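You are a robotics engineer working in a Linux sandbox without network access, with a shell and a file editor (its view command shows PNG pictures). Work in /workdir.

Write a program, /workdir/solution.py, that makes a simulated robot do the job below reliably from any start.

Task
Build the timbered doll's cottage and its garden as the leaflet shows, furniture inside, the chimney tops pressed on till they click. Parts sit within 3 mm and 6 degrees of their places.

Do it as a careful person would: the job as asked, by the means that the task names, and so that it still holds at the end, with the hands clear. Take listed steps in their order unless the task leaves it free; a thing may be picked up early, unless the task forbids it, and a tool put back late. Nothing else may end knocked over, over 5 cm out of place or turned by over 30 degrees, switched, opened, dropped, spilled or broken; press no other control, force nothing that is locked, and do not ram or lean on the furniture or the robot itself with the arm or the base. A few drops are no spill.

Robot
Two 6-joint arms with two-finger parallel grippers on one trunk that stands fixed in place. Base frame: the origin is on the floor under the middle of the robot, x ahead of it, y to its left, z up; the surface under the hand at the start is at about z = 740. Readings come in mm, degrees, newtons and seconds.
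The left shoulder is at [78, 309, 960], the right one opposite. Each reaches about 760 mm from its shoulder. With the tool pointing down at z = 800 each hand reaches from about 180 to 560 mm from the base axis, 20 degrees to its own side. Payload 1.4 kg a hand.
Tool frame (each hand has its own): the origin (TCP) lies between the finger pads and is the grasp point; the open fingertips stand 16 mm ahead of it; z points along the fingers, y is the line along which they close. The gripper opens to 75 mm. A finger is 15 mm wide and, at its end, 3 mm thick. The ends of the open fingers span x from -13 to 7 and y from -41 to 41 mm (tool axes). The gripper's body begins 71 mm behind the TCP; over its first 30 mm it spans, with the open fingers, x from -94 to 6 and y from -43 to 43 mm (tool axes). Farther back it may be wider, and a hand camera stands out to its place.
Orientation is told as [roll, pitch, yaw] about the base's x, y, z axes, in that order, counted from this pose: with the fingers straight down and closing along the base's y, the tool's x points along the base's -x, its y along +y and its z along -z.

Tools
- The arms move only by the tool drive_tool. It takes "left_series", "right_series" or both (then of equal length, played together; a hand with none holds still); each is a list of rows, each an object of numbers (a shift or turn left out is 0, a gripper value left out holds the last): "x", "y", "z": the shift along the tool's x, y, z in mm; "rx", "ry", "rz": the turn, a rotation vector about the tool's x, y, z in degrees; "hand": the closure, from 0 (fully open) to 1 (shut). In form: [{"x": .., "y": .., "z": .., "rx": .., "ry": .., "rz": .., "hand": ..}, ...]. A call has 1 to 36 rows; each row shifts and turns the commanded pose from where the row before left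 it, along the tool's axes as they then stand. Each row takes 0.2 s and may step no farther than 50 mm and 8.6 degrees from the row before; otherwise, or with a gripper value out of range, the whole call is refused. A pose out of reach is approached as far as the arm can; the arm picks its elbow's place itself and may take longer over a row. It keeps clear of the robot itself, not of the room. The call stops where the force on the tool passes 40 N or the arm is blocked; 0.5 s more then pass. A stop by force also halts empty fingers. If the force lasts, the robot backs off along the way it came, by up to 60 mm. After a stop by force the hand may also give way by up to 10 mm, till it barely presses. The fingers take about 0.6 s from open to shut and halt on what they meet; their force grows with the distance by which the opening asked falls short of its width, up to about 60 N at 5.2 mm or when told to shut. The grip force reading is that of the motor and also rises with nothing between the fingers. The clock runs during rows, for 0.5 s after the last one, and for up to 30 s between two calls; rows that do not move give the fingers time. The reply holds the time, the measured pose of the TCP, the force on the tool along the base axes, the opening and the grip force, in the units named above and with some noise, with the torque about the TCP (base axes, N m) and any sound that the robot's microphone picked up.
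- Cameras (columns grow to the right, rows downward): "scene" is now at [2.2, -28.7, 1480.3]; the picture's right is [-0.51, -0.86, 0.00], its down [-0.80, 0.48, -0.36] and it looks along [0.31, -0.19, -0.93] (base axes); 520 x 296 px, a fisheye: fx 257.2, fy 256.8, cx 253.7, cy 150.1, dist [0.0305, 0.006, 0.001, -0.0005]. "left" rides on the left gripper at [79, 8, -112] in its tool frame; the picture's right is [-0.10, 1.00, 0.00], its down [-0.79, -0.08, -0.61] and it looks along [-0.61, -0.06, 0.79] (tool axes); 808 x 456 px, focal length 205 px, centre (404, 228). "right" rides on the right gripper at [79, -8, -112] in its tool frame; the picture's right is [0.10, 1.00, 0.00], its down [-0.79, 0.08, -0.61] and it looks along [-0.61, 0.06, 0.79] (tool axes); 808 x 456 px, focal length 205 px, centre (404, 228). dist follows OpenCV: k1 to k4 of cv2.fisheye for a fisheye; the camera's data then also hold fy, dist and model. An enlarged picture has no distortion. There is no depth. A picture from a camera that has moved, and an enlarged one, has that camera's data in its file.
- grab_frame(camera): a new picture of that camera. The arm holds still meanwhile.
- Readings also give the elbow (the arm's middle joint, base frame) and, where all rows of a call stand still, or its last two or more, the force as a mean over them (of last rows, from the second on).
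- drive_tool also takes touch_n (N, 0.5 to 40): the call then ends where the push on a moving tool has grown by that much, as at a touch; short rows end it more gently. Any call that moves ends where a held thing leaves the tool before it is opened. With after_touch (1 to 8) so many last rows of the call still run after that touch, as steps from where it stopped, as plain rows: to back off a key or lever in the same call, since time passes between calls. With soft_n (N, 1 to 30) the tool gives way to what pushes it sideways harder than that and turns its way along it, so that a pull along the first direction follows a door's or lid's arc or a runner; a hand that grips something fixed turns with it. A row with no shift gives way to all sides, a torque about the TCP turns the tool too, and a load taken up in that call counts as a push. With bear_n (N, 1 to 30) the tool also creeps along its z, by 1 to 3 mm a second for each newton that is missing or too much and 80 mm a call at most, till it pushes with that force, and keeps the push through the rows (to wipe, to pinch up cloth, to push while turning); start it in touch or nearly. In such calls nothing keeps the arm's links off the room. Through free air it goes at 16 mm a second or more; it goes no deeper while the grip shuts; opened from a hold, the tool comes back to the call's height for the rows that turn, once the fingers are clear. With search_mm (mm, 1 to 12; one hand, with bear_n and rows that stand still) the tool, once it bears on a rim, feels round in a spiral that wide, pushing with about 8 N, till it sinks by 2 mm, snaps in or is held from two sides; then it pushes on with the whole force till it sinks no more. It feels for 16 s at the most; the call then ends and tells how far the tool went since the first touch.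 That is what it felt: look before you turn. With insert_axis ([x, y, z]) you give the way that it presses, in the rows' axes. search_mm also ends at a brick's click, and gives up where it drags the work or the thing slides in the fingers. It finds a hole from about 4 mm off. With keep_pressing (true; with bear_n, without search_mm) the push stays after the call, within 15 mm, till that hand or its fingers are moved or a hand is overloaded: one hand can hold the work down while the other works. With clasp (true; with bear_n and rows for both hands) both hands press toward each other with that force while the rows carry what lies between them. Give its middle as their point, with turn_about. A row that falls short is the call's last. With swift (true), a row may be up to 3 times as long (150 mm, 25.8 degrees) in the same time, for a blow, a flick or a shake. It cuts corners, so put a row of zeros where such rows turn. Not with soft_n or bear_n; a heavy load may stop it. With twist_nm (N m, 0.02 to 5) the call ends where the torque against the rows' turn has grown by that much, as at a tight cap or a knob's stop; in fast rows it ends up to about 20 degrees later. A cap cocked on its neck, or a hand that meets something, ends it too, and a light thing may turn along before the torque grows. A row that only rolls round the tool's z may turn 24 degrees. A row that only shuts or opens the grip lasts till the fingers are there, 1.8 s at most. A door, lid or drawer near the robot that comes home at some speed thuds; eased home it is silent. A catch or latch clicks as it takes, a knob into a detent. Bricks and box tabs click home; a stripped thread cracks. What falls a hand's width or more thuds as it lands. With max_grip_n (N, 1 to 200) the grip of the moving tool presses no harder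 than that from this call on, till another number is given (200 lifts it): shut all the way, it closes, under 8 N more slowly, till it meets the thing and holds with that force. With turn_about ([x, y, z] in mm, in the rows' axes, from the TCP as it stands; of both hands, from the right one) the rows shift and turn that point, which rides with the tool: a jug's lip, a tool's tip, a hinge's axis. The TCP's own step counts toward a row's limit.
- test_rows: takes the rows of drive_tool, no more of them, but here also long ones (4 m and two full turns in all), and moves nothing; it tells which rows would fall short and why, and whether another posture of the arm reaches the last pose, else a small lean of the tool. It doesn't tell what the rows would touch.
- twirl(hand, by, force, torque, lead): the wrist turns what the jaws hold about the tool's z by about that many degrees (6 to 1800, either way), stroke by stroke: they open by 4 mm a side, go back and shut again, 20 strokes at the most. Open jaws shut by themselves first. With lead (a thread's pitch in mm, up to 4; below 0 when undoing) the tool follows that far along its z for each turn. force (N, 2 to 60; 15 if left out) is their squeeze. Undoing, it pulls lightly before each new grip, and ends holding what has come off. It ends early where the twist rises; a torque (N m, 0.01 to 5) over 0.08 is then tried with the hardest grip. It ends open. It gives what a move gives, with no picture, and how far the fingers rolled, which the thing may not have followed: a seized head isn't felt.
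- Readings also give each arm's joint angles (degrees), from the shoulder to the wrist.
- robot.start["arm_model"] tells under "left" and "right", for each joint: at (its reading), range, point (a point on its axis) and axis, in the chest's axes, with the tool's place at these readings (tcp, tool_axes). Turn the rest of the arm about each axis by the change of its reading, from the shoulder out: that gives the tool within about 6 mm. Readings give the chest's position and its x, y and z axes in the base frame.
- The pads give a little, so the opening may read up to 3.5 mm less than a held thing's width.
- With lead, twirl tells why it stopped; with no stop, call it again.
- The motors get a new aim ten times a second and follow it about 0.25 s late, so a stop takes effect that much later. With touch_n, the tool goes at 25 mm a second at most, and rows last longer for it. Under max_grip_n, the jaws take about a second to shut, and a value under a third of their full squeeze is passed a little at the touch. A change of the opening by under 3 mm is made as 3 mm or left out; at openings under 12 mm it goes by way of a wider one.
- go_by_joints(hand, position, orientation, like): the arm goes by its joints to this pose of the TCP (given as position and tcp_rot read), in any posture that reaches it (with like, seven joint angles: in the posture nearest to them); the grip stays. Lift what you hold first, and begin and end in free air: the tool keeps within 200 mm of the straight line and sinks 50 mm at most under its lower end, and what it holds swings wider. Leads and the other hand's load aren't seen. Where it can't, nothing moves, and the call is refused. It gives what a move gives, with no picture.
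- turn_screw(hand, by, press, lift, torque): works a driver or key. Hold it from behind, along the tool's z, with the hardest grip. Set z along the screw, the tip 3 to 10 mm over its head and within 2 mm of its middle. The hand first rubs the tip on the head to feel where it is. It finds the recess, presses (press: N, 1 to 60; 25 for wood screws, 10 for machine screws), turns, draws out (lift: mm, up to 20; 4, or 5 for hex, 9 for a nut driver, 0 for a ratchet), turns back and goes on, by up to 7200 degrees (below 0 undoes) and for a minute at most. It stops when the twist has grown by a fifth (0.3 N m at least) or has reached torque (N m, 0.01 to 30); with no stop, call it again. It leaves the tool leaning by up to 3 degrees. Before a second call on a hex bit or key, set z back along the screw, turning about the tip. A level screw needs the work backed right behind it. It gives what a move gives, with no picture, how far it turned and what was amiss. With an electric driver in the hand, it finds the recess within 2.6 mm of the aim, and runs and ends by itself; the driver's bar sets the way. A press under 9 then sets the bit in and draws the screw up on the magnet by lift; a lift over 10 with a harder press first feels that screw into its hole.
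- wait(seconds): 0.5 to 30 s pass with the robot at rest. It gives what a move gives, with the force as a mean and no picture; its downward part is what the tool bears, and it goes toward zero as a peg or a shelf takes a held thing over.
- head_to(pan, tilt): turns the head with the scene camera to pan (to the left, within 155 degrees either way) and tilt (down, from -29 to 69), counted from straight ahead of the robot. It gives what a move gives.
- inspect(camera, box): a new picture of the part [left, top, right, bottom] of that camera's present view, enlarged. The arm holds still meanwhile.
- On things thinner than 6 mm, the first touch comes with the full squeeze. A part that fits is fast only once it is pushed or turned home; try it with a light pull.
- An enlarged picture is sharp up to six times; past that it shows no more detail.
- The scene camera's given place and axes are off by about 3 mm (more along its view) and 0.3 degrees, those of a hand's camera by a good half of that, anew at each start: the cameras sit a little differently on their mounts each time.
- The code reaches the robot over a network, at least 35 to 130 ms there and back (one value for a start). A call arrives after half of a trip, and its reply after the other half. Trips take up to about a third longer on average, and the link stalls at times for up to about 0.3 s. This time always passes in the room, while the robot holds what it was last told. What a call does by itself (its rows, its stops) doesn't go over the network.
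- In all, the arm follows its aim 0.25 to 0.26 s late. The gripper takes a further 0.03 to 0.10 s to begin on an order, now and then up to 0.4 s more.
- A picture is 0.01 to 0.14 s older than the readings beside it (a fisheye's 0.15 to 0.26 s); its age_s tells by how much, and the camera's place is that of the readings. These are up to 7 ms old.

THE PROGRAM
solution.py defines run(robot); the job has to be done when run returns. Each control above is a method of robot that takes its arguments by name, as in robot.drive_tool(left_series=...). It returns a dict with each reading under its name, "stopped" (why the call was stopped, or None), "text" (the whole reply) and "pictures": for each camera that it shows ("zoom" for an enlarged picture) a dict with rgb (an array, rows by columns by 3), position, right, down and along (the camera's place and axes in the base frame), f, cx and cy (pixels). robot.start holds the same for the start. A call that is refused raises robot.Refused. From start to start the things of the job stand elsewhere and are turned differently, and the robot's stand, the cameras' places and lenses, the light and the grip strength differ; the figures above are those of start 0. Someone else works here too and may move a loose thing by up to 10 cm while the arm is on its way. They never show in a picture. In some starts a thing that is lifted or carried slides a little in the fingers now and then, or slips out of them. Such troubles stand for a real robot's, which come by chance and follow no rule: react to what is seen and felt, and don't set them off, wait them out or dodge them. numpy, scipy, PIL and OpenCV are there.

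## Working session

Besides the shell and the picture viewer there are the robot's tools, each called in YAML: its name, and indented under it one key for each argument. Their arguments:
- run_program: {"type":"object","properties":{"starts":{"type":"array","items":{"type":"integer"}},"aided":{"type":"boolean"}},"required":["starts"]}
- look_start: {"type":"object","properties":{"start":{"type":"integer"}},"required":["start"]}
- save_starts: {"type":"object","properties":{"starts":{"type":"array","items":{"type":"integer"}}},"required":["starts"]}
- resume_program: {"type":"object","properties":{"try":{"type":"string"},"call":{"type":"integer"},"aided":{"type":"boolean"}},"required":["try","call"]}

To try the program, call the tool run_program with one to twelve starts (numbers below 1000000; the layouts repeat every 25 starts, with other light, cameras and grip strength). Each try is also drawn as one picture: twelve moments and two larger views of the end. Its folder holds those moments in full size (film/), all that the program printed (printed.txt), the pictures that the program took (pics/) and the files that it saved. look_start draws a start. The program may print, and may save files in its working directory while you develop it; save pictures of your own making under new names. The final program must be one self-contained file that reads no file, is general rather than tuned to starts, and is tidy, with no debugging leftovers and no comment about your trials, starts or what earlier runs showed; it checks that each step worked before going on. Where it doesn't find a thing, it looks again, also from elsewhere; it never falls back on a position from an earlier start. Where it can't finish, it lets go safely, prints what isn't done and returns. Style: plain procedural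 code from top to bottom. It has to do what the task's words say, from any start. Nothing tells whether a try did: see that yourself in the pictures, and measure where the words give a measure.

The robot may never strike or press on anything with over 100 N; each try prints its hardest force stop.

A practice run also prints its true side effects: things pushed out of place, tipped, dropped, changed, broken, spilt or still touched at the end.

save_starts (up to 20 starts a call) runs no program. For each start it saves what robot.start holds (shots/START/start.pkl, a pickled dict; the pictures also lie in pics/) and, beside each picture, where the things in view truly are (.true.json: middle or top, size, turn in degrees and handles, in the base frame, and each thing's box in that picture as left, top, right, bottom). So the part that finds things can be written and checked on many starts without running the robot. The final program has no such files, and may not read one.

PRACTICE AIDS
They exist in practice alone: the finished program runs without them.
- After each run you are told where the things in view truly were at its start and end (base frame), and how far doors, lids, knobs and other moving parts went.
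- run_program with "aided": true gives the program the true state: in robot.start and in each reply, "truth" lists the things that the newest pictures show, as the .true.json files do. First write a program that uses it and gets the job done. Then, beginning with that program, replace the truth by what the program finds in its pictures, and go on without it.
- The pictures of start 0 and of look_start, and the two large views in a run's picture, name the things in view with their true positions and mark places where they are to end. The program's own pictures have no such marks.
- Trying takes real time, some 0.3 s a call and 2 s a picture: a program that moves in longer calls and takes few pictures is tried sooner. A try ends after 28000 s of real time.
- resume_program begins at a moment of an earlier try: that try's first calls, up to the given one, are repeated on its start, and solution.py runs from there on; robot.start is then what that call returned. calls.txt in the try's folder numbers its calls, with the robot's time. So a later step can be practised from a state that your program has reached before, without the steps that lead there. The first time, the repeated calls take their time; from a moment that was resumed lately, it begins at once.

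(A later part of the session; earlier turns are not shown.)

```bash
cd /workdir && cat src/f_move.py
```

```text
# ---------------------------------------------------------------------------
# Moving
# ---------------------------------------------------------------------------

STIFFNESS = np.array([80, 80, 80, 20, 10, 10.0])  # of the joints, in newton metres per radian
SHOULDER_FRICTION = np.array([0, 0.7, 0, 0, 0, 0])  # degrees by which that joint trails its command
FULL_OPENING = 75.0
RUN_UP = 18.0  # the way that the joints need to settle into a steady descent


class Mishap(Exception):
    """A step did not go as planned and has to be thought over."""


def note_reply(job, reply):
    for hand, arm in job["arms"].items():
        note_joints(arm, read_joints(arm, reply))
        arm["width"], arm["force"] = reply[hand + "_gripper_width"], np.array(reply[hand + "_force"])
    job["reply"] = reply
    job["clicks"] += any(sound in reply["text"].lower() for sound in ("click", "snap"))


def is_astray(arm, mm, degrees):
    distance, angle = gap(arm["aim"], chain(arm, arm["q"])[0])
    return distance > mm or angle > degrees


def off_trunk(aim, width):
    """An aim, moved as little as need be to where the robot will let its hand go."""
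    if trunk_room(aim[None], np.array([width]))[0] >= 3:
        return aim
    moved = np.array([shifted(aim, distance * way) for distance in range(1, 26) for way in (X, Z)])
    return next(iter(moved[trunk_room(moved, np.full(len(moved), width)) >= 3]), aim)


def drive(job, hand, aims, still=1, opening=None, **options):
    """Takes the commanded pose through the aims, which are poses as the robot reckons them."""
    arm = job["arms"][hand]
    aims = [off_trunk(aim, arm["width"]) for aim in aims]
    rows = rows_through(arm["aim"], aims) + [{"x": 0.0} for _ in range(still)]
    if opening is not None:
        rows[0]["hand"] = float(np.clip(1 - opening / FULL_OPENING, 0, 1))
    arm["aim"] = aims[-1] if aims else arm["aim"]
    for first in range(0, len(rows), 36):
        note_reply(job, job["robot"].drive_tool(**{hand + "_series": rows[first:first + 36]}, **options))
        DEBUG_call(job, hand, len(rows))
        if job["reply"]["stopped"]:
            arm["aim"], arm["bias"] = chain(arm, arm["q"])[0], np.zeros(6)
            raise Mishap(f"the {hand} arm was stopped: {job['reply']['stopped']}")
        if "out of reach" in job["reply"]["text"] and (first + 36 < len(rows) or is_astray(arm, 9, 3)):
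            arm["aim"], arm["bias"] = chain(arm, arm["q"])[0], np.zeros(6)
            raise Mishap(f"the {hand} arm fell short of its aim")


def set_opening(job, hand, opening, **options):
    drive(job, hand, [], opening=opening, **options)


def eased(arm, a, b, pace):
    """Aims from the angles a to b that start and end gently, at most pace millimetres apart."""
    count = int(1.5 * max(np.linalg.norm((b - a) * LEVERS) / pace, np.abs(b - a).max() / 8)) + 1
    return [chain(arm, a + (b - a) * (3 - 2 * s) * s * s)[0] for s in np.arange(1, count + 1) / count]


def room_around(job, hand):
    arm = job["arms"][hand]
    return arm_clearance(arm, surroundings(job, hand), arm["q"], arm["width"], TRAVEL_ROOM, load_of(arm))


def get_clear(job, hand):
    """Draws a hand that is close among things back or up, whichever way gives it the most room."""
    arm, around, tool = job["arms"][hand], surroundings(job, hand), tool_of(job["arms"][hand])
    ways = [Z, -tool[:3, 2], unit(1.01 * Z - tool[:3, 2]), *unit(job["dice"].normal(0, 1, (12, 3)) + Z - tool[:3, 2])]
    steps = [joints_for(arm, shifted(tool, 35 * way)) - joints_for(arm, tool) for way in ways]
    steps += [np.array([0, -4.0, 0, 0, 0, 0]), 45 * unit((arm["park"] - arm["q"]) * LEVERS) / LEVERS]

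    def room_along(step):
        rooms = np.array([arm_clearance(arm, around, arm["q"] + share * step, arm["width"], 20, load_of(arm))
                          for share in (0.1, 0.25, 0.5, 0.75, 1)])
        beyond = np.maximum(arm["range"][:, 0] + 2 - arm["q"] - step, arm["q"] + step + 2 - arm["range"][:, 1]).max() > 0
        return rooms.sum() + 8 * np.minimum(rooms - 1, 0).sum() - 1000 * beyond

    drive(job, hand, eased(arm, arm["q"], arm["q"] + max(steps, key=room_along) - SHOULDER_FRICTION, 14))


def travel(job, hand, goal, opening=None):
    """Takes the arm to the angles goal through free air."""
    arm = job["arms"][hand]
    if np.abs(goal - arm["q"]).max() < 2 and opening is None:
        return
    path = plan_path(job, hand, goal)
    if path is None and room_around(job, hand) < TRAVEL_ROOM:
        get_clear(job, hand)
        path = plan_path(job, hand, goal)
    if path is None:
        raise Mishap(f"no clear way for the {hand} arm")
    path = [solve_joints(arm, arm["aim"])[0]] + path
    drive(job, hand, [T for a, b in zip(path, path[1:]) for T in eased(arm, a, b, 45 if arm["held"] else 70)], opening=opening)
    # The commanded pose is never told, and drifts from what the rows add up to: the readings draw it back.
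    arm["aim"] = nudged(arm["aim"], 0.25 * twist_between(arm["aim"], chain(arm, arm["q"])[0]))
    arm["bias"] = np.zeros(6)


def park(job, hand):
    travel(job, hand, job["arms"][hand]["park"])


def make_room(job, hand, tool):
    """Parks the other arm, unless it is well out of the way of a hand that goes to tool."""
    arm, around = job["arms"][hand], obstacles(arm_bodies(job["arms"][other_hand(hand)]))
    goal = joints_for(arm, tool)
    passed = [goal - [0, 12, 0, 0, 0, 0]] + [goal + share * (arm["q"] - goal) for share in (0, 0.2, 0.4, 0.6)]
    if any(arm_clearance(arm, around, q, FULL_OPENING, 50, load_of(arm)) < 40 for q in passed):
        park(job, other_hand(hand))


def aim_for(arm, tool, force=(0, 0, 0), heading=1):
    """The aim that holds the tool at a true pose and pushes with force, given how the arm has lately trailed.

    The heading is 1 if the shoulder sinks on the way there and -1 if it rises.
    """
    aim = nudged(chain(arm, joints_for(arm, tool) + heading * SHOULDER_FRICTION)[0], arm["bias"])
    if not np.any(force):
        return aim
    q = solve_joints(arm, aim)[0]
    return chain(arm, q + torques(arm, q, force) * (np.degrees(1 / STIFFNESS) + arm["errors"][SAG]))[0]


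def aims_through(arm, tools):
    shoulder = np.r_[arm["q"][1], [joints_for(arm, T)[1] for T in tools]]
    headings = np.clip(np.diff(shoulder) / 0.15, -1, 1)
    return [aim_for(arm, T, heading=heading) for T, heading in zip(tools, headings)]


def glide(job, hand, tools, **options):
    """Moves the tool through true poses."""
    drive(job, hand, aims_through(job["arms"][hand], tools), **options)


def line(a, b, step):
    """Poses from a to b, about step millimetres apart."""
    twist = twist_between(a, b)
    count = int(np.linalg.norm(twist[:3]) / step + np.degrees(np.linalg.norm(twist[3:])) / 6) + 1
    return [nudged(a, twist * (k + 1) / count) for k in range(count)]


def approach(job, hand, start, tool, gain=0.6):
    """Goes to start and on to tool at an even pace; learns from how far it ends from there, and returns that twist."""
    arm = job["arms"][hand]
    glide(job, hand, line(tool_of(arm), start, 10) + line(start, tool, 4.6))
    error = twist_between(tool_of(arm), tool)
    arm["bias"] = np.clip(arm["bias"] + gain * np.clip(error, -6, 6), *np.outer((-1, 1), [20] * 3 + [0.1] * 3))
    return error


def arrive(job, hand, tool, opening=None):
    """Takes the hand through free air to a true pose, coming down on it from above."""
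    make_room(job, hand, tool)
    travel(job, hand, joints_for(job["arms"][hand], tool) - [0, 3, 0, 0, 0, 0], opening)
    approach(job, hand, shifted(tool, RUN_UP * Z), tool, 0.9)


def relax(job, hand):
    """Takes the strain off an arm by commanding the pose that it is in."""
    arm = job["arms"][hand]
    drive(job, hand, [chain(arm, arm["q"])[0]], still=0)
```

```bash
cd /workdir && grep -n "" runs/060_start84/moves.txt | awk -F: '{print}' | grep -E "^[0-9]+: ?(43[0-9]|44[0-9]|45[0-5]|49[5-9]|50[0-9]) " | cut -c1-260 | head -60; cat src/y_run.py
```

```text
393:430 LOOK left f 205 found 0.86 [-0.25 -0.15  0.04] [ 0.04 -0.05  0.04] sd [0.45 0.53 0.29]
394:431 LOOK left f 427 found 0.84 [-0.31 -0.16 -0.06] [ 0.03 -0.05 -0.  ] sd [0.25 0.45 0.15]
395:432 821.5 left 7 [ 32.88 262.52  60.69] q [-6.73 68.06 47.09 64.6  58.81 81.  ] dq [ 0.23  0.64  0.03 -0.27  0.41  0.04] lag [-1.27 -1.35 -6.37] F [-1.  -0.1  2.1] w 16.0
396:433 823.3 left 6 [ 34.29 250.85  43.46] q [-5.31 68.53 50.15 59.72 58.72 82.46] dq [ 0.21  0.98 -0.62  0.5   0.38  0.01] lag [-2.11 -1.34 -6.5 ] F [1.  0.4 1.2] w 16.0
397:434 825.3 left 7 [ 35.57 249.07  44.49] q [-5.1  68.92 49.11 60.4  58.73 82.71] dq [ 0.16  0.72  0.12  0.12  0.31 -0.19] lag [-3.46 -1.06 -7.24] F [ 0.8 -0.4  0. ] w 16.0
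398:435 827.4 left 7 [ 33.11 249.02  41.46] q [-5.12 69.03 49.62 60.31 58.72 82.51] dq [ 0.21  0.5  -0.06  0.12  0.24 -0.1 ] lag [-2.09 -1.56 -4.49] F [1.5 0.4 0.9] w 16.0
399:436 829.4 left 7 [ 31.98 248.12  39.96] q [-5.03 68.97 50.09 60.01 58.72 82.62] dq [ 0.16  0.4  -0.5   0.37  0.17 -0.22] lag [-0.64 -1.14 -1.59] F [3.6 0.7 0.1] w 16.0
400:437 830.2 left 1 [ 31.89 248.11  39.78] q [-5.03 68.99 50.1  60.01 58.69 82.61] dq [ 0.17  0.37 -0.51  0.37  0.2  -0.21] lag [-0.54 -1.14 -1.41] F [2.3 0.9 0.4] w 16.0
401:438 832.2 left 7 [ 32.64 260.05  71.4 ] q [-6.61 67.58 45.51 66.92 58.79 80.99] dq [-0.2  -1.03 -0.46  0.73  0.27 -0.79] lag [ 1.19  2.57 10.24] F [ 1.8  0.2 -0.6] w 16.0
402:439 838.1 right 26 [-347.04 -384.38  225.33] q [-38.83  -9.49 114.53  75.63  90.12  -8.71] dq [ 0.3  -0.2  -1.09  0.62 -0.12  0.19] lag [ 2.38 -0.11  4.99] F [ 1.   0.5 -0.6] w 75.0
403:440 846.9 left 59 [-329.    297.54  593.31] q [-28.69 -28.92  49.9   80.11  52.59  -1.2 ] dq [ 20.64  85.52  14.69 -50.47  -3.57  18.7 ] lag [ 396.71  -11.53 -515.6 ] F [-0.2 -0.6 -1.2] w 16.0
404:441 849.4 left 51 [-358.    315.37  562.13] q [-33.09 -33.32  52.29  87.49  58.39 -13.81] dq [ 44.3   73.49  27.91 -48.07   6.88 -71.06] lag [ 372.12 -116.63 -468.21] F [ 0.4 -1.1  2.3] w 16.0
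405:442 851.1 left 49 [-365.59  321.17  555.1 ] q [-29.77 -34.77  53.79  87.74  63.38 -15.21] dq [ 40.97  74.94  26.41 -48.32   1.89 -69.65] lag [ 379.43 -121.91 -461.72] F [ 1.7 -1.9  2.2] w 16.0
406:443 852.8 left 48 [-372.97  325.87  547.65] q [-28.51 -36.55  55.82  87.88  66.59 -16.78] dq [ 39.71  76.73  24.37 -48.47  -1.33 -68.09] lag [ 386.55 -126.7  -454.6 ] F [ 0.5 -0.9  2.8] w 16.0
407:444 854.5 left 48 [-378.69  328.91  541.6 ] q [-28.89 -38.24  57.79  87.84  67.99 -18.81] dq [ 40.09  78.42  22.4  -48.42  -2.73 -66.06] lag [ 392.15 -130.32 -448.79] F [-0.3  0.3  1.4] w 16.0
408:445 856.0 left 48 [-383.66  331.03  535.41] q [-29.01 -39.83  59.77  87.78  69.1  -20.29] dq [ 40.21  80.    20.43 -48.37  -3.83 -64.57] lag [ 397.   -132.54 -442.76] F [-0.2  0.2  1.9] w 16.0
409:446 857.5 left 48 [-387.67  334.59  530.68] q [-28.48 -40.9   61.14  87.76  70.8  -21.32] dq [ 39.68  81.08  19.05 -48.34  -5.53 -63.54] lag [ 400.86 -135.74 -438.18] F [ 0.6 -2.2  2.2] w 16.0
410:447 859.0 left 48 [-390.95  336.56  526.64] q [-28.7  -41.88  62.37  87.75  71.67 -22.49] dq [ 39.91  82.05  17.83 -48.34  -6.41 -62.38] lag [ 404.08 -138.1  -434.23] F [ 1.  -2.2 -0.3] w 16.0
411:448 860.6 left 47 [-393.69  338.44  524.48] q [-29.03 -42.6   63.11  87.71  72.32 -23.58] dq [ 40.23  82.77  17.09 -48.29  -7.06 -61.28] lag [ 406.8  -140.11 -432.2 ] F [-0.8  0.9  2.6] w 16.0
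412:449 862.1 left 47 [-395.92  341.01  522.6 ] q [-29.48 -43.13  63.71  87.74  72.87 -25.28] dq [ 40.68  83.3   16.48 -48.32  -7.6  -59.58] lag [ 408.98 -142.74 -430.42] F [ 0.6 -1.3  3. ] w 16.0
413:450 863.6 left 47 [-399.51  342.36  517.36] q [-29.22 -44.28  65.23  87.72  73.81 -25.79] dq [ 40.43  84.46  14.96 -48.3   -8.54 -59.08] lag [ 412.44 -143.85 -425.23] F [ 0.  -1.3  3.1] w 16.0
414:451 898.5 left 21 [-412.39  401.47  543.84] q [-40.39 -38.98  59.11  85.99  85.98 -31.12] dq [179.07  26.01   5.25 116.53   9.02 180.07] lag [3.37 1.28 1.15] F [-0.2 -0.1 -4.6] w 16.0
415:452 900.1 left 47 [-423.01  399.79  539.34] q [-43.58 -40.23  59.56  87.2   85.88 -32.3 ] dq [ 38.47 101.81 -12.24 -21.56 -17.27 115.31] lag [ 464.38 -128.62 -457.47] F [-2.3  0.9  1.5] w 16.0
416:453 902.1 left 48 [-428.23  399.81  535.04] q [-45.2  -41.38  60.97  87.26  86.   -33.71] dq [ 41.44 102.88 -15.05 -18.88 -37.5  -62.73] lag [ 473.61 -116.82 -460.62] F [-0.9  1.1  1.8] w 16.0
417:454 904.0 left 46 [-432.43  399.39  530.91] q [-45.59 -42.39  62.21  87.3   86.68 -34.  ] dq [ 39.13 103.91 -18.09 -17.91 -18.02 115.58] lag [ 472.87 -116.22 -434.98] F [-0.1  2.  -2.5] w 16.0
418:455 906.0 left 47 [-435.79  398.01  527.41] q [-46.3  -43.33  63.25  87.38  86.74 -34.44] dq [ 39.17 107.28 -18.74 -19.09 -28.   114.68] lag [ 475.38 -131.43 -434.75] F [-1.2  0.6  2.9] w 16.0
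458:495 1013.5 left 29 [-575.17  289.12  493.44] q [-147.09  -59.62   86.99   84.31  103.36 -102.9 ] dq [143.05 119.12 -41.14 -16.24 -24.76 187.23] lag [ 623.71   -6.94 -404.6 ] F [-0.1  0.   0.8] w 16.0
459:496 1015.3 left 41 [-574.27  289.13  492.2 ] q [-147.5   -60.01   87.39   84.3   103.09 -103.58] dq [149.01 118.49 -38.96 -19.4  -44.65  13.77] lag [ 626.56  -31.3  -415.19] F [-0.2  2.3 -0.2] w 16.0
460:497 1017.2 left 30 [-573.22  288.04  490.67] q [-147.7   -60.49   87.85   84.25  103.17 -103.68] dq [136.46 123.71 -43.58 -14.38 -44.3  182.66] lag [ 618.39   11.68 -393.18] F [-0.6  0.1  1.3] w 16.0
461:498 1019.1 left 30 [-573.    287.03  488.89] q [-147.59  -60.8    88.3    84.28  103.53 -103.69] dq [137.48 125.46 -40.53 -18.17 -54.68 182.95] lag [ 617.45  -17.03 -395.58] F [-1.  -0.9  2.2] w 16.0
462:499 1021.0 left 38 [-572.35  286.47  488.12] q [-147.51  -61.11   88.56   84.29  103.6  -104.03] dq [147.71 119.34 -43.24 -15.2  -35.12  12.68] lag [ 624.57   12.89 -401.63] F [-0.4  1.1  1.2] w 16.0
463:500 1022.8 left 29 [-572.08  285.39  486.61] q [-147.31  -61.46   89.     84.27  103.94 -104.02] dq [140.85 122.98 -44.88 -14.88 -35.28 185.6 ] lag [ 619.75   -6.76 -392.55] F [0.5 1.1 2.5] w 16.0
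464:501 1024.6 left 29 [-570.83  284.55  484.69] q [-147.51  -62.01   89.49   84.28  103.95 -104.08] dq [138.3  123.22 -41.48 -18.57 -35.25 185.92] lag [ 618.75   19.49 -405.05] F [-0.9  0.3  0.8] w 16.0
465:502 1026.7 left 45 [-570.78  283.58  482.85] q [-147.51  -62.41   90.09   84.28  104.31 -104.81] dq [146.33  97.97   3.86 -38.94 -65.87  11.55] lag [ 518.38  -56.48 -399.  ] F [0.6 0.7 1.3] w 16.0
466:503 1028.4 left 45 [-570.83  282.32  481.21] q [-147.4   -62.72   90.58   84.3   104.77 -105.19] dq [144.91  98.71   2.6  -37.07 -66.25   9.9 ] lag [ 518.67  -45.62 -397.65] F [-0.6  1.8  1.1] w 16.0
467:504 1030.0 left 44 [-570.95  282.53  480.32] q [-147.81  -62.98   91.03   84.22  104.71 -106.39] dq [146.64  97.78   2.36 -37.56 -66.26  13.14] lag [ 518.19  -55.41 -389.2 ] F [-0.7 -1.6  1.2] w 16.0
468:505 1031.7 left 44 [-569.87  280.9   479.31] q [-147.4   -63.47   91.36   84.26  105.11 -106.6 ] dq [144.91  98.73   1.26 -35.74 -66.59  11.31] lag [ 517.38  -44.36 -388.48] F [0.1 0.6 1.4] w 16.0
469:506 1033.5 left 44 [-569.88  280.52  477.04] q [-147.53  -63.95   92.1    84.22  105.31 -107.57] dq [146.36  99.51   1.85 -38.88 -66.86  14.31] lag [ 517.65  -53.57 -393.03] F [-1.1 -0.5  1.1] w 16.0
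470:507 1040.8 right 30 [-66.37 166.18 114.28] q [ 39.61  50.38  69.28  14.78  54.57 -33.31] dq [ 0.09  1.12 -0.73 -0.3  -0.74  0.  ] lag [-0.5   3.18 -5.23] F [-3.1 -4.4 -0.7] w 17.4
471:508 1043.0 right 8 [-70.62 163.33  79.72] q [ 39.66  54.31  68.44  15.23  54.42 -33.23] dq [ 0.04  0.88  0.11 -0.74 -0.59 -0.07] lag [-1.56  1.08 -7.48] F [-1.7 -1.6  0.5] w 17.4
472:509 LOOK right f 205 found 0.85 [ 1.16 -0.79  0.63] [0.16 0.13 0.32] sd [0.19 0.14 0.17]


# ---------------------------------------------------------------------------
# The job
# ---------------------------------------------------------------------------

def new_job(robot):
    job = {"robot": robot, "arms": {hand: make_arm(robot.start, hand) for hand in HANDS}, "parts": [], "clicks": 0,
           "dice": np.random.default_rng(0), "kit": pose((520, 0, 749)), "base": np.eye(4), "board": np.eye(4), "handled": True}
    holders = list(HOLDERS)
    for name, goal, depth in STEPS:
        holder = next((holder for holder in holders if holder[0] == name), None)
        job["parts"].append({"kind": name, "goal": goal, "depth": depth, "hand": None, "done": False,
                             "seen at": np.zeros(3), "examined": True, "doubted": False, "clicked": False, "tried": [], "rounds": 0,
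                             "T": flat_pose(*holders.pop(holders.index(holder))[1:3]) if holder else None})
    for arm, side in zip(job["arms"].values(), (1, -1)):
        arm["kit"] = inverse(job["kit"])
        arm["park"] = solve_joints(arm, pose((200, 420 * side, 980), turn(Z, 30 * side) @ DOWN))[0]
    return job


def get_bearings(job):
    """Finds the kit and learns the arms' errors; tells whether the kit was found."""
    for hand, arm in job["arms"].items():
        drive(job, hand, eased(arm, arm["q"], arm["park"], 70))
    if not any(find_kit(job, pan) for pan in (0, -15, 15)):
        return False
    for hand in HANDS:
        calibrate_mount(job, hand)
        attempt(job, calibrate_arm, hand)
        attempt(job, park, hand)
    DEBUG_save(job, "calibrated")
    return True


def recover(job):
    """After a mishap: notes what has slipped from the fingers and frees the hands."""
    for hand, arm in job["arms"].items():
        if arm["held"] and not holds(job, arm["held"]):
            note_free(job, arm["held"], None)
        if room_around(job, hand) < 8:
            get_clear(job, hand)


def attempt(job, step, *arguments):
    """Does a step and returns its result; after a mishap it frees the hands and returns None."""
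    try:
        return step(job, *arguments)
    except (Mishap, job["robot"].Refused, ValueError) as mishap:
        DEBUG_trace(mishap)
        print(f"{step.__name__}: {mishap}")
    if step is not recover:
        attempt(job, recover)
    return None


def advance(job, part):
    """Does the next thing for a part; returns False if there is nothing that can be done."""
    if not part["hand"] and job["handled"]:
        attempt(job, follow_kit)
    if not part["hand"] and part["T"] is None:
        return survey(job, [part], part["seen at"])
    if not part["hand"] and not part["examined"]:
        examine(job, part)
        part["done"] = is_home(job, part)
    elif needs_pressing(job, part):
        press_home(job, part)
    else:
        leg = next_leg(job, part)
        DEBUG_leg(job, part, leg)
        if leg is None:
            return False
        {"take": take, "table": set_down, "hand": hand_over, "goal": fit_in}[leg["to"]](job, part, leg)
    return True


def put_away(job, part):
    """Puts a held part down wherever there is room for it; if need be, just as it hangs from the fingers."""
    kind, arm, ground = KINDS[part["kind"]], job["arms"][part["hand"]], ground_of(job)
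    grounds, hanging = widened(ground), pose(R=DOWN) @ part["in hand"]
    hanging = shifted(hanging, (3 - apply(hanging, kind["skin"])[:, 2].min(initial=-16)) * Z)
    for rests, slants in ((rests_of(kind), SQUARE), (rests_of(kind), PUTTING_SLANTS), ([hanging], SQUARE)):
        legs = [some_of(stances(arm, held_grip(part), variants(kind, place), 40, grounds, slants), 0)
                for place in resting_places(job, kind, ground, rests)]
        for leg in sorted(legs, key=lambda leg: leg["cost"]):
            if np.isfinite(leg["cost"]) and arm_fits(job, part, part["hand"], leg["tool"]):
                DEBUG(part["kind"], "table (put away)")
                return set_down(job, part, leg, blindly=True)


def free_hand(job, part):
    for _ in range(4):
        if part["hand"]:
            attempt(job, put_away, part)


def build_in(job, part):
    """Works at a part till it is in its place. Where it is stuck, it puts the part down and looks anew."""
    dead_ends = failures = legs = 0
    for _ in range(30):
        went_on = attempt(job, advance, part)
        dead_ends += went_on is False
        failures = 0 if went_on else failures + 1
        legs = legs + 1 if part["hand"] else 0
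        if part is not next_part(job) or dead_ends > 3:
            break
        if part["hand"] and (went_on is False or failures > 1 or legs > 5):
            attempt(job, put_away, part)
        elif went_on is False:
            part["examined"] = False
            if dead_ends > 1 and part["T"] is not None and apply(part["T"], KINDS[part["kind"]]["skin"])[:, 2].min() < LAWN_Z + 2:
                attempt(job, nudge, part)
    free_hand(job, part)


def next_part(job):
    """The first part that is still to do. One that has long been stuck lets the others of its stage go first."""
    return min((part for part in job["parts"] if not part["done"]), default=None,
               key=lambda part: (STAGES.get(part["kind"], 0), part["rounds"] // 2))


def build(job):
    attempt(job, survey, missing_parts(job), (0, 500))
    DEBUG_save(job, "surveyed")
    while (part := next_part(job) or attempt(job, review_stack)) and part["rounds"] < 4:
        build_in(job, part)
        part["rounds"] += 1
        DEBUG_save(job, part["kind"])
        if part["hand"]:
            break
    for part in job["parts"]:
        free_hand(job, part)
    for hand in HANDS * 2:
        attempt(job, park, hand)


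def run(robot):
    job = new_job(robot)
    if attempt(job, get_bearings):
        build(job)
    left = [part["kind"] for part in job["parts"] if not part["done"]]
    print("Not done: " + ", ".join(left) if left else "The cottage and its garden are built.")
```

```bash
cd /workdir && cat src/d_arm.py; cat src/e_plan.py
```

```text
# ---------------------------------------------------------------------------
# Arms: kinematics, and learning how the true hand differs from its readings
# ---------------------------------------------------------------------------

HANDS = ("left", "right")
JOINTS = [0, 1, 3, 4, 5, 6]
STRAIGHT_ELBOW = 38.0  # nearer to straight, the arm no longer follows its commands well
# Unknowns of an arm: shift and tilt of its foot, and per joint its offset, sag and backlash,
# and the shift and turn of its camera on the mount.
FOOT, OFFSET, SAG, BACKLASH, MOUNT = (slice(k, k + 6) for k in range(0, 30, 6))
ARM_GUESS = np.r_[[0] * 12, 0, 0.04, 0.03, 0.35, 0.7, 0, 0.15, 0.04, 0.02, 0, 0.05, 0.04, [0] * 6]
ARM_DOUBT = np.r_[[12.0] * 3, [0.012] * 3, [2.0] * 6, 0.01, 0.03, 0.04, 0.15, 0.25, 0.01,
                  0.06, 0.03, 0.03, 0.03, 0.05, 0.05, [1.7] * 3, [0.003] * 3]
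MODEL_NOISE = spread(0.3, 0.07)


def read_pose(reply, hand):
    R = Rotation.from_euler("xyz", reply[hand + "_tcp_rot"], degrees=True).as_matrix()
    return pose(reply[hand + "_position"], R @ DOWN)


def make_arm(start, hand):
    model = start["arm_model"][hand]
    chest = np.array([0.0, 0.0, np.round(start["chest position"][2])])
    u, _, vt = np.linalg.svd(np.array(model["tool_axes"]).T)
    arm = {"hand": hand, "at": np.array(model["at"])[JOINTS], "range": np.array(model["range"])[JOINTS],
           "points": np.array(model["point"])[JOINTS] + chest, "axes": unit(np.array(model["axis"])[JOINTS]),
           "tool": pose(model["tcp"] + chest, u @ vt)}
    arm.update(q=arm["at"].copy(), aim=arm["tool"], lean=np.zeros(6), kit=np.eye(4), held=None,
               width=start[hand + "_gripper_width"], errors=ARM_GUESS.copy(), doubt=np.diag(ARM_DOUBT ** 2),
               mount=inverse(arm["tool"]) @ camera_pose(start["pictures"][hand]), bias=np.zeros(6), looked=np.zeros(6),
               lens=dict(make_view(start["pictures"][hand], None, []), image=None))
    square = np.array([0, 0, 90, 90, 90, 0.0])
    arm["tool"], arm["points"], arm["axes"] = chain(arm, square)
    arm["at"] = square
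    return arm


def chain(arm, q):
    """The tool's pose and the joints' points and axes at the angles q, as the robot reckons them."""
    R, t = np.eye(3), np.zeros(3)
    points, axes = np.zeros((6, 3)), np.zeros((6, 3))
    for i, angle in enumerate(np.radians(q - arm["at"])):
        points[i], axes[i] = R @ arm["points"][i] + t, R @ arm["axes"][i]
        R = R @ rodrigues(arm["axes"][i] * angle)
        t = points[i] - R @ arm["points"][i]
    return pose(t, R) @ arm["tool"], points, axes


def reckoned(arm, q):
    """The tool's poses at many sets of angles, as the robot reckons them."""
    T = np.eye(4)
    for point, axis, angles in zip(arm["points"], arm["axes"], np.radians(q - arm["at"]).T):
        joint = np.tile(np.eye(4), (len(q), 1, 1))
        joint[:, :3, :3] = Rotation.from_rotvec(np.outer(angles, axis)).as_matrix()
        T = T @ pose(point) @ joint @ pose(-point)
    return T @ arm["tool"]


def jacobian(point, points, axes):
    """The twist at a point per degree of each joint."""
    return np.radians(np.vstack([np.cross(axes, point - points).T, axes.T]))


def solve_joints(arm, T):
    """Joint angles for reckoned tool poses, elbow up, and how far the poses lie out of reach."""
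    P, A = arm["points"], arm["axes"]
    whole = T @ inverse(arm["tool"])
    R = whole[..., :3, :3]
    wrist = R @ [P[5, 0], P[5, 1], P[4, 2]] + whole[..., :3, 3] - P[0]
    azimuth = np.arctan2(wrist[..., 1], wrist[..., 0])
    c, s = np.cos(azimuth)[..., None], np.sin(azimuth)[..., None]
    radial, across = c * R[..., 0, :] + s * R[..., 1, :], c * R[..., 1, :] - s * R[..., 0, :]
    pitch, swing = np.arctan2(radial[..., 2], R[..., 2, 2]), -np.arcsin(np.clip(across[..., 2], -1, 1))
    roll = np.arctan2(across[..., 0], across[..., 1])
    drop = P[3, 2] - P[4, 2]
    out = np.hypot(wrist[..., 0], wrist[..., 1]) + P[0, 0] + drop * np.sin(pitch) - P[1, 0]
    up = wrist[..., 2] + P[0, 2] + drop * np.cos(pitch) - P[1, 2]
    upper, fore = np.linalg.norm(P[2] - P[1]), np.linalg.norm(P[3] - P[2])
    span = np.hypot(out, up)
    bend = np.arccos(np.clip((span ** 2 - upper ** 2 - fore ** 2) / (2 * upper * fore), -1, 1))
    shoulder = np.arctan2(out, up) - np.arctan2(fore * np.sin(bend), upper + fore * np.cos(bend))
    elbow = bend - np.arctan2(P[3, 0] - P[2, 0], P[3, 2] - P[2, 2])
    change = [azimuth * A[0, 2], shoulder, elbow, pitch - shoulder - elbow, swing * A[4, 0], roll * A[5, 2]]
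    return arm["at"] + np.degrees(np.stack(change, -1)), span - upper - fore


def foot_of(arm, errors):
    return arm["kit"] @ turned(pose(errors[FOOT][:3]), rodrigues(errors[FOOT][3:]), arm["points"][0])


def true_chain(arm, q, lean, errors=None):
    """The tool's true pose in the kit's frame, with the joints' points, axes and loads."""
    errors = arm["errors"] if errors is None else errors
    T, P, A = chain(arm, q)
    weights = ((1, 12, P[1:3].mean(0)), (2, 10, P[2:4].mean(0)), (3, 6, P[4]), (5, 8, P[5] + 40 * T[:3, 2]))
    load = sum(newtons / 1000 * (np.cross(centre - P, -Z) * A).sum(1) * (np.arange(6) <= link)
               for link, newtons, centre in weights)
    T, P, A = chain(arm, q + errors[OFFSET] + errors[SAG] * load - errors[BACKLASH] * lean)
    foot = foot_of(arm, errors)
    return foot @ T, apply(foot, P), A @ foot[:3, :3].T, load


def mount_of(arm, errors=None):
    return nudged(arm["mount"], (arm["errors"] if errors is None else errors)[MOUNT])


def camera_model(arm, q, errors):
    """The hand camera's true pose, and its derivative by the arm's unknowns."""
    T, P, A, load = true_chain(arm, q, arm["lean"], errors)
    camera = T @ mount_of(arm, errors)
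    J = jacobian(camera[:3, 3], P, A)
    K, R, O = arm["kit"][:3, :3], T[:3, :3], np.zeros((3, 3))
    foot = np.block([[K, np.cross(K.T, camera[:3, 3] - P[0]).T], [O, K]])
    return camera, np.hstack([foot, J, J * load, -J * arm["lean"], np.block([[R, O], [O, R]])])


def learn_arm(arm, camera, cov, trusted):
    """A Kalman step: the camera was seen to be there. A surprise from a trusted view shakes the belief in the foot."""
    q, errors = arm["q"], arm["errors"]
    expected, H = camera_model(arm, q, errors)
    miss = twist_between(expected, camera)
    if trusted and miss @ np.linalg.solve(H @ arm["doubt"] @ H.T + cov, miss) > 25:
        arm["doubt"][:3, :3] += np.outer(miss[:3], miss[:3])
    for _ in range(3):
        expected, H = camera_model(arm, q, errors)
        gain = arm["doubt"] @ H.T @ np.linalg.inv(H @ arm["doubt"] @ H.T + cov)
        errors = arm["errors"] + gain @ (twist_between(expected, camera) + H @ (errors - arm["errors"]))
    arm["errors"], arm["doubt"] = errors, arm["doubt"] - gain @ H @ arm["doubt"]


def rough_joints(arm, goals):
    """The readings at which the tool is near true poses, and a cost that is infinite out of reach."""
    q, beyond = solve_joints(arm, inverse(foot_of(arm, arm["errors"])) @ goals)
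    q = q - arm["errors"][OFFSET]
    room = np.minimum(q - arm["range"][:, 0], arm["range"][:, 1] - q)
    room[..., 2] = np.minimum(room[..., 2], q[..., 2] - STRAIGHT_ELBOW)
    room[..., 4] -= 4
    cost = (np.clip(1 - (room - 6) / 16, 0, None) ** 2).sum(-1)
    return q, np.where((room.min(-1) > 6) & (beyond < 0), cost, np.inf)


def joints_for(arm, goal):
    """The readings at which the tool truly is at goal."""
    q = rough_joints(arm, goal)[0]
    return q - arm["errors"][SAG] * true_chain(arm, q, np.zeros(6))[3]


def torques(arm, q, force):
    T, P, A = chain(arm, q)
    return np.cross(A, T[:3, 3] - P) @ force / 1000


def tool_of(arm, force=None):
    """The tool's true pose. If it pushes with a force, the joints give behind their motors."""
    give = 0 if force is None else arm["errors"][SAG] * torques(arm, arm["q"], force)
    return true_chain(arm, arm["q"] - give, arm["lean"])[0]


def note_joints(arm, q):
    arm["lean"] = np.clip(arm["lean"] + np.where(np.abs(q - arm["q"]) > 0.04, q - arm["q"], 0) / 0.15, -1, 1)
    arm["q"] = q


def read_joints(arm, reply):
    """The joint angles that best agree with all readings of a reply."""
    q = np.array(reply[arm["hand"] + "_joint angles"])[JOINTS]
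    T, P, A = chain(arm, q)
    weight = np.r_[[1 / 0.12] * 3, [1 / 0.0012] * 3]
    J = np.vstack([jacobian(T[:3, 3], P, A) * weight[:, None], np.eye(6) / 0.05])
    miss = np.r_[twist_between(T, read_pose(reply, arm["hand"])) * weight, np.zeros(6)]
    return q + np.linalg.lstsq(J, miss, rcond=None)[0]


def rows_through(start, poses):
    """Rows of drive_tool that take the commanded pose from start through the poses."""
    rows = []
    for goal in poses:
        distance, angle = gap(start, goal)
        count = int(max(distance / 48, angle / 8.4)) + 1
        twist = twist_between(start, goal) / count
        for _ in range(count):
            local = np.r_[twist[:3] @ start[:3, :3], np.degrees(twist[3:] @ start[:3, :3])]
            rows.append(dict(zip(("x", "y", "z", "rx", "ry", "rz"), local.tolist())))
            start = nudged(start, twist)
    return rows


# ---------------------------------------------------------------------------
# Planning: clearances, paths and grips
# ---------------------------------------------------------------------------

TRAVEL_ROOM = 14.0  # what a travelling arm keeps clear, as it trails its command
LEVERS = np.radians([700, 700, 480, 300, 230, 170.0])  # millimetres per degree of each joint, at the most


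def other_hand(hand):
    return HANDS[1 - HANDS.index(hand)]


def link_poses(T, points, axes):
    ends = [points[1], points[2], points[3], apply(T, WRIST)]
    along = [unit(b - a) for a, b in zip(ends, ends[1:])]
    return [pose(a, np.column_stack([np.cross(axes[2], z), axes[2], z])) for a, z in zip(ends, along)]


def finger_poses(T, width):
    return [T @ pose((0, side * max(width, 0) / 2, 0)) for side in (-1, 1)]


def arm_bodies(arm, q=None):
    T, P, A, _ = true_chain(arm, arm["q"] if q is None else q, arm["lean"])
    return ([(PALM_MASK, T)] + list(zip(FINGER_MASKS, finger_poses(T, arm["width"])))
            + list(zip(LINK_MASKS, link_poses(T, P, A))))


def part_pose(job, part):
    return tool_of(job["arms"][part["hand"]]) @ part["in hand"] if part["hand"] else part["T"]


def goal_of(job, part):
    """Where a part belongs, given how the part that takes it has come to sit."""
    if part["kind"] not in BEARERS:
        return part["goal"]
    bearer = bearer_of(job, part)
    nominal = min(variants(KINDS[bearer["kind"]], bearer["goal"]), key=lambda T: gap(T, bearer["T"])[1])
    return bearer["T"] @ inverse(nominal) @ part["goal"]


def bearer_of(job, part):
    return next((other for other in job["parts"] if other["kind"] == BEARERS.get(part["kind"])), None)


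def fixed_bodies(job):
    return [(FIXED[k], job[name]) for name, members in SLIDERS.items() for k in members]


def part_bodies(job, without=()):
    """The parts that are known to be somewhere; those that are built in come first."""
    return [(KINDS[part["kind"]]["shape"], part_pose(job, part)) for part in sorted(job["parts"], key=lambda part: not part["done"])
            if (part["hand"] or part["T"] is not None) and not any(part is other for other in without)]


def obstacles(bodies):
    """The planes and bounding boxes of all solids of bodies, in the kit's frame."""
    planes, low, high = [], [], []
    for form, T in bodies:
        planes.append(form["planes"] @ inverse(T))
        middle, half = apply(T, (form["low"] + form["high"]) / 2), (form["high"] - form["low"]) / 2 @ np.abs(T[:3, :3].T)
        low.append(middle - half)
        high.append(middle + half)
    return np.concatenate(planes), np.concatenate(low), np.concatenate(high)


def surroundings(job, hand, without=(), other_arm=True):
    """What an arm and its load have to keep clear of."""
    arm = job["arms"][hand]
    return obstacles(fixed_bodies(job) + [(ROOM, np.eye(4)), (TRUNK, arm["kit"])] + part_bodies(job, [arm["held"], *without])
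                     + arm_bodies(job["arms"][other_hand(hand)]) * other_arm)


def clearance(around, points, limit):
    """The least distance from points to the obstacles, up to limit; negative inside of them."""
    planes, low, high = around
    near = np.flatnonzero((low < points.max(0) + limit).all(1) & (high > points.min(0) - limit).all(1))
    apart = 0.0
    for k in range(3):
        apart = apart + np.maximum(np.maximum(low[near, k] - points[:, k, None], points[:, k, None] - high[near, k]), 0) ** 2
    i, j = np.nonzero(apart < limit ** 2)
    if not len(i):
        return limit
    distance = (np.einsum("ijk,ik->ij", planes[near[j], :, :3], points[i]) + planes[near[j], :, 3]).max(1)
    return min(limit, np.where(apart[i, j] > 0, np.maximum(distance, np.sqrt(apart[i, j])), distance).min())


def finger_points(T, width, finger=FINGER_SKIN):
    points = finger + [0, width / 2, 0]
    return apply(T, np.r_[points, points * [1, -1, 1]])


def arm_clearance(arm, around, q, width, limit, load=None):
    """How clear the arm is at the angles q; its palm and links are given some room of their own."""
    T, P, A, _ = true_chain(arm, q, np.zeros(6))
    least = clearance(around, finger_points(T, width), limit)
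    if load is not None:
        least = clearance(around, apply(T, load), max(least, 0.1)) if least > 0 else least
    for points in [apply(T, PALM_SKIN)] + [apply(L, link) for L, link in zip(link_poses(T, P, A), LINK_SKINS)]:
        if least > 0:
            least = min(least, clearance(around, points, least + 5) - 5)
    return least


def load_of(arm):
    part = arm["held"]
    return apply(part["in hand"], KINDS[part["kind"]]["skin"]) if part else None


def way_is_clear(room_at, a, b):
    """Walks from the angles a to b in steps that the clearance found allows."""
    length, done = np.linalg.norm((b - a) * LEVERS) + 1e-6, 0.0
    while done < 1:
        room = room_at(a + (b - a) * done)
        if room < 0:
            return False
        done += (room + 7) / length
    return True


def plan_path(job, hand, goal):
    """Joint angles to pass on the way to goal, or None."""
    arm, around = job["arms"][hand], surroundings(job, hand)
    start, load = arm["q"], load_of(arm)
    ends = [min(TRAVEL_ROOM, arm_clearance(arm, around, q, arm["width"], TRAVEL_ROOM, load) - 1) for q in (start, goal)]

    def room_at(q):
        needed = min(end + 0.25 * np.linalg.norm((q - at) * LEVERS) for end, at in zip(ends, (start, goal)))
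        return arm_clearance(arm, around, q, arm["width"], 36, load) - min(needed, TRAVEL_ROOM)

    if ends[1] < 0:
        return None
    if way_is_clear(room_at, start, goal):
        return [goal]
    low, high = arm["range"][:, 0] + 8, arm["range"][:, 1] - 8
    low[2], low[4], high[4] = STRAIGHT_ELBOW + 8, 20, 160
    trees = [[(start, [])], [(goal, [])]]
    for attempt in range(400):
        mine, theirs = trees[attempt % 2], trees[1 - attempt % 2]
        q, trail = mine[job["dice"].integers(len(mine))]
        lift = np.array([0, -1.0, 0.3, 0.7, 0, 0]) * job["dice"].uniform(4, 30)
        new = np.clip(q + lift + job["dice"].normal(0, min(2 + attempt / 4, 22), 6), low, high)
        if room_at(new) < 0 or not way_is_clear(room_at, q, new):
            continue
        mine.append((new, trail + [q]))
        for there, rest in sorted(theirs, key=lambda node: np.linalg.norm((node[0] - new) * LEVERS))[:2]:
            if way_is_clear(room_at, new, there):
                path = trail + [q, new, there] + rest[::-1]
                return (path[::-1] if attempt % 2 else path)[1:]
    return None
```

```bash
cd /workdir && python3 dev/sum.py 060 | cut -c1-420
```

```text
S51 cali:45 surv:117 stair:242[tGtG 125 p0.31] firep:333[tG 91 p1.00] long :402[ttG 69 p0.44] side  side  door windo windo loft cot:759[tTtTtG 112 p0.79] gable gable roof chimn:970[ttG 66 p0.27] pot:1128[tttTtGP 158 p1.31] pot:1264[tTtGPP 136 p1.51] barre tree:1372[tHG 58 p0.95] fence:1518[tGtG 146 p1.90] fence pot:1612[P 23]  clock 3057 real 3585 cpu 620
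S56 cali:45 surv:100 stair:182[tG 82 p0.49] firep long  side :324[tGG 47 p0.48] side  door windo windo loft cot:667[tTtGtG 144 p0.35] gable gable roof:821[tTttG 74 p1.19 !no clear way for the right arm] chimn pot:979[tTtGP 118 p1.21] pot barre tree:1212[ttTtG 99 p0.45] fence fence pot:1319[P 43]  clock 2415 real 2871 cpu 433
S62 cali:45 surv:111 stair:213[NNtHTtG 102 p0.86] firep long :343[ttNNNN 75 !long wall cannot be got at] long :355[NNNN 12 !long wall cannot be got at] side  side :487[tttG 78 p0.07] door:632[tttttG 145 p1.54] windo windo long :797[NtG 76 p0.19] loft cot gable gable roof:1056[tG 95 p0.81] chimn pot:1278[tTtGPPP 180 p1.87 !pot: the right arm was stopped: st] pot barre:1477[tHTTtG 94 p1.41 !barrel cannot be made out in
S64 cali:46 surv:115 stair:231[ttGtG 116 p0.55] firep long  side :358[tGG 40 p0.26] side  door windo windo loft cot gable gable roof chimn pot:936[ttTtGP 121 p1.34] pot:1057[tTtGPP 121 p1.45] barre:1098[tG 41 p0.39 !right arm fell short of its aim] tree:1206[tHGtG 108 p0.55] fence fence pot:1304[P 26]  clock 2573 real 3073 cpu 513
S66 cali:45 surv:78 stair firep long :252[ttG 66 p0.72] side  side  door windo windo loft cot:603[tTtG 84 p1.07] gable gable roof chimn pot:888[tGPP 116 p1.41 !pot: the right arm was stopped: st] pot:1056[tGtNTtGPP 168 p1.91] barre:1133[tG 77 p0.85] tree:1413[tHGGtGtG 280 p0.58 !tree does not go in] fence:1497[tGtG 84 p1.63] fence:1703[tGtG 206 p1.75] pot:1732[P 29]  clock 3241 real 4012 cpu 768
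S68 cali:45 surv:89 stair:185[tTtG 96 p0.67] firep long  side  side  door windo windo loft cot:619[tG 132 p1.52] gable gable roof:778[tTtG 90 p1.07] chimn pot:901[tGPP 86 p1.74] pot barre tree fence fence  clock 2061 real 2662 cpu 418
S70 cali:46 surv:93 stair:156[tHG 63 p0.61] firep long  side  side  door windo windo loft cot gable gable roof chimn pot:864[ttTtGP 121 p1.47] pot barre:1062[tG 112 p0.82] tree fence fence  clock 2174 real 2574 cpu 376
S75 cali:46 surv:78 stair:145[tTtG 67 p0.55] firep:216[tTtG 71 p0.47] long :824[ttHG 608 p7.12] long :1414[ 590] side :2353[tGGGT 939 !side wall does not go in]  clock 4555 real 5269 cpu 1527
S77 cali:46 surv:89 stair firep:219[tTtG 71 p0.85] long :284[tHG 65 p0.33] side  side  door windo windo loft:548[tGG 48 p0.76] cot:722[tGG 174 p0.80 !cot does not go in] gable gable roof:893[tTtG 86 p0.51] chimn:959[tTtG 66 p0.57] pot:1050[tNTtGP 91 p1.36] pot:1150[tTtGP 100 p1.38] barre tree:1270[tTtG 77 p0.64] fence:1352[tGNTtG 82 p0.72] fence  clock 2597 real 3009 cpu 445
S82 cali:46 surv:87 stair:165[tTtG 78 p1.15] firep long :314[tHGG 85 p0.52] side  side  door windo:536[tG 78 p0.38] windo loft cot:715[tG 83 p1.30] gable:790[ttG 75 p0.53] gable roof chimn:940[tG 77 p0.76] pot:1097[tTtGGP 157 p1.34 !pot cannot be made out in the hand] pot:1263[tTtTtGGP 166 p1.45] barre:1338[tHG 75 p1.32] tree:1418[tTtG 80 p0.39] fence fence  clock 2847 real 3194 cpu 479
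S84 cali:46 surv:134 stair:322[tGTTtG 188 p0.36 !stair does not go in,stair cannot be made out in the ha] firep:425[tTNTtG 103 p1.07] long :471[tttttttttttttt 46 !left arm fell short of its aim,no clear way for the left arm] long :501[tttttttttttttt 30 !left arm fell short of its aim] side :603[ttttttGGTtHT 102 !left arm fell short of its aim] side  side  door windo windo long :882[ttG 72 p0.27] loft cot gable gable 
S87 cali:46 surv:100 stair:390[NNtTtTtTtttttt 290 p0.27] firep:470[tG 80 p0.55] long :581[tttG 111 p0.74 !left arm was stopped: stopped in r] side  side  door:867[tttttttG 201 p0.31] windo windo loft cot gable gable roof:1468[tGGTtHG 308 p1.44 !roof does not go in] chimn:1571[tGtG 103 p1.27] pot:1682[tGPP 111 p2.10 !pot: the right arm was stopped: st] pot barre tree:1897[tTtG 77 p0.41] fence fence  clock 3852 real 38
```

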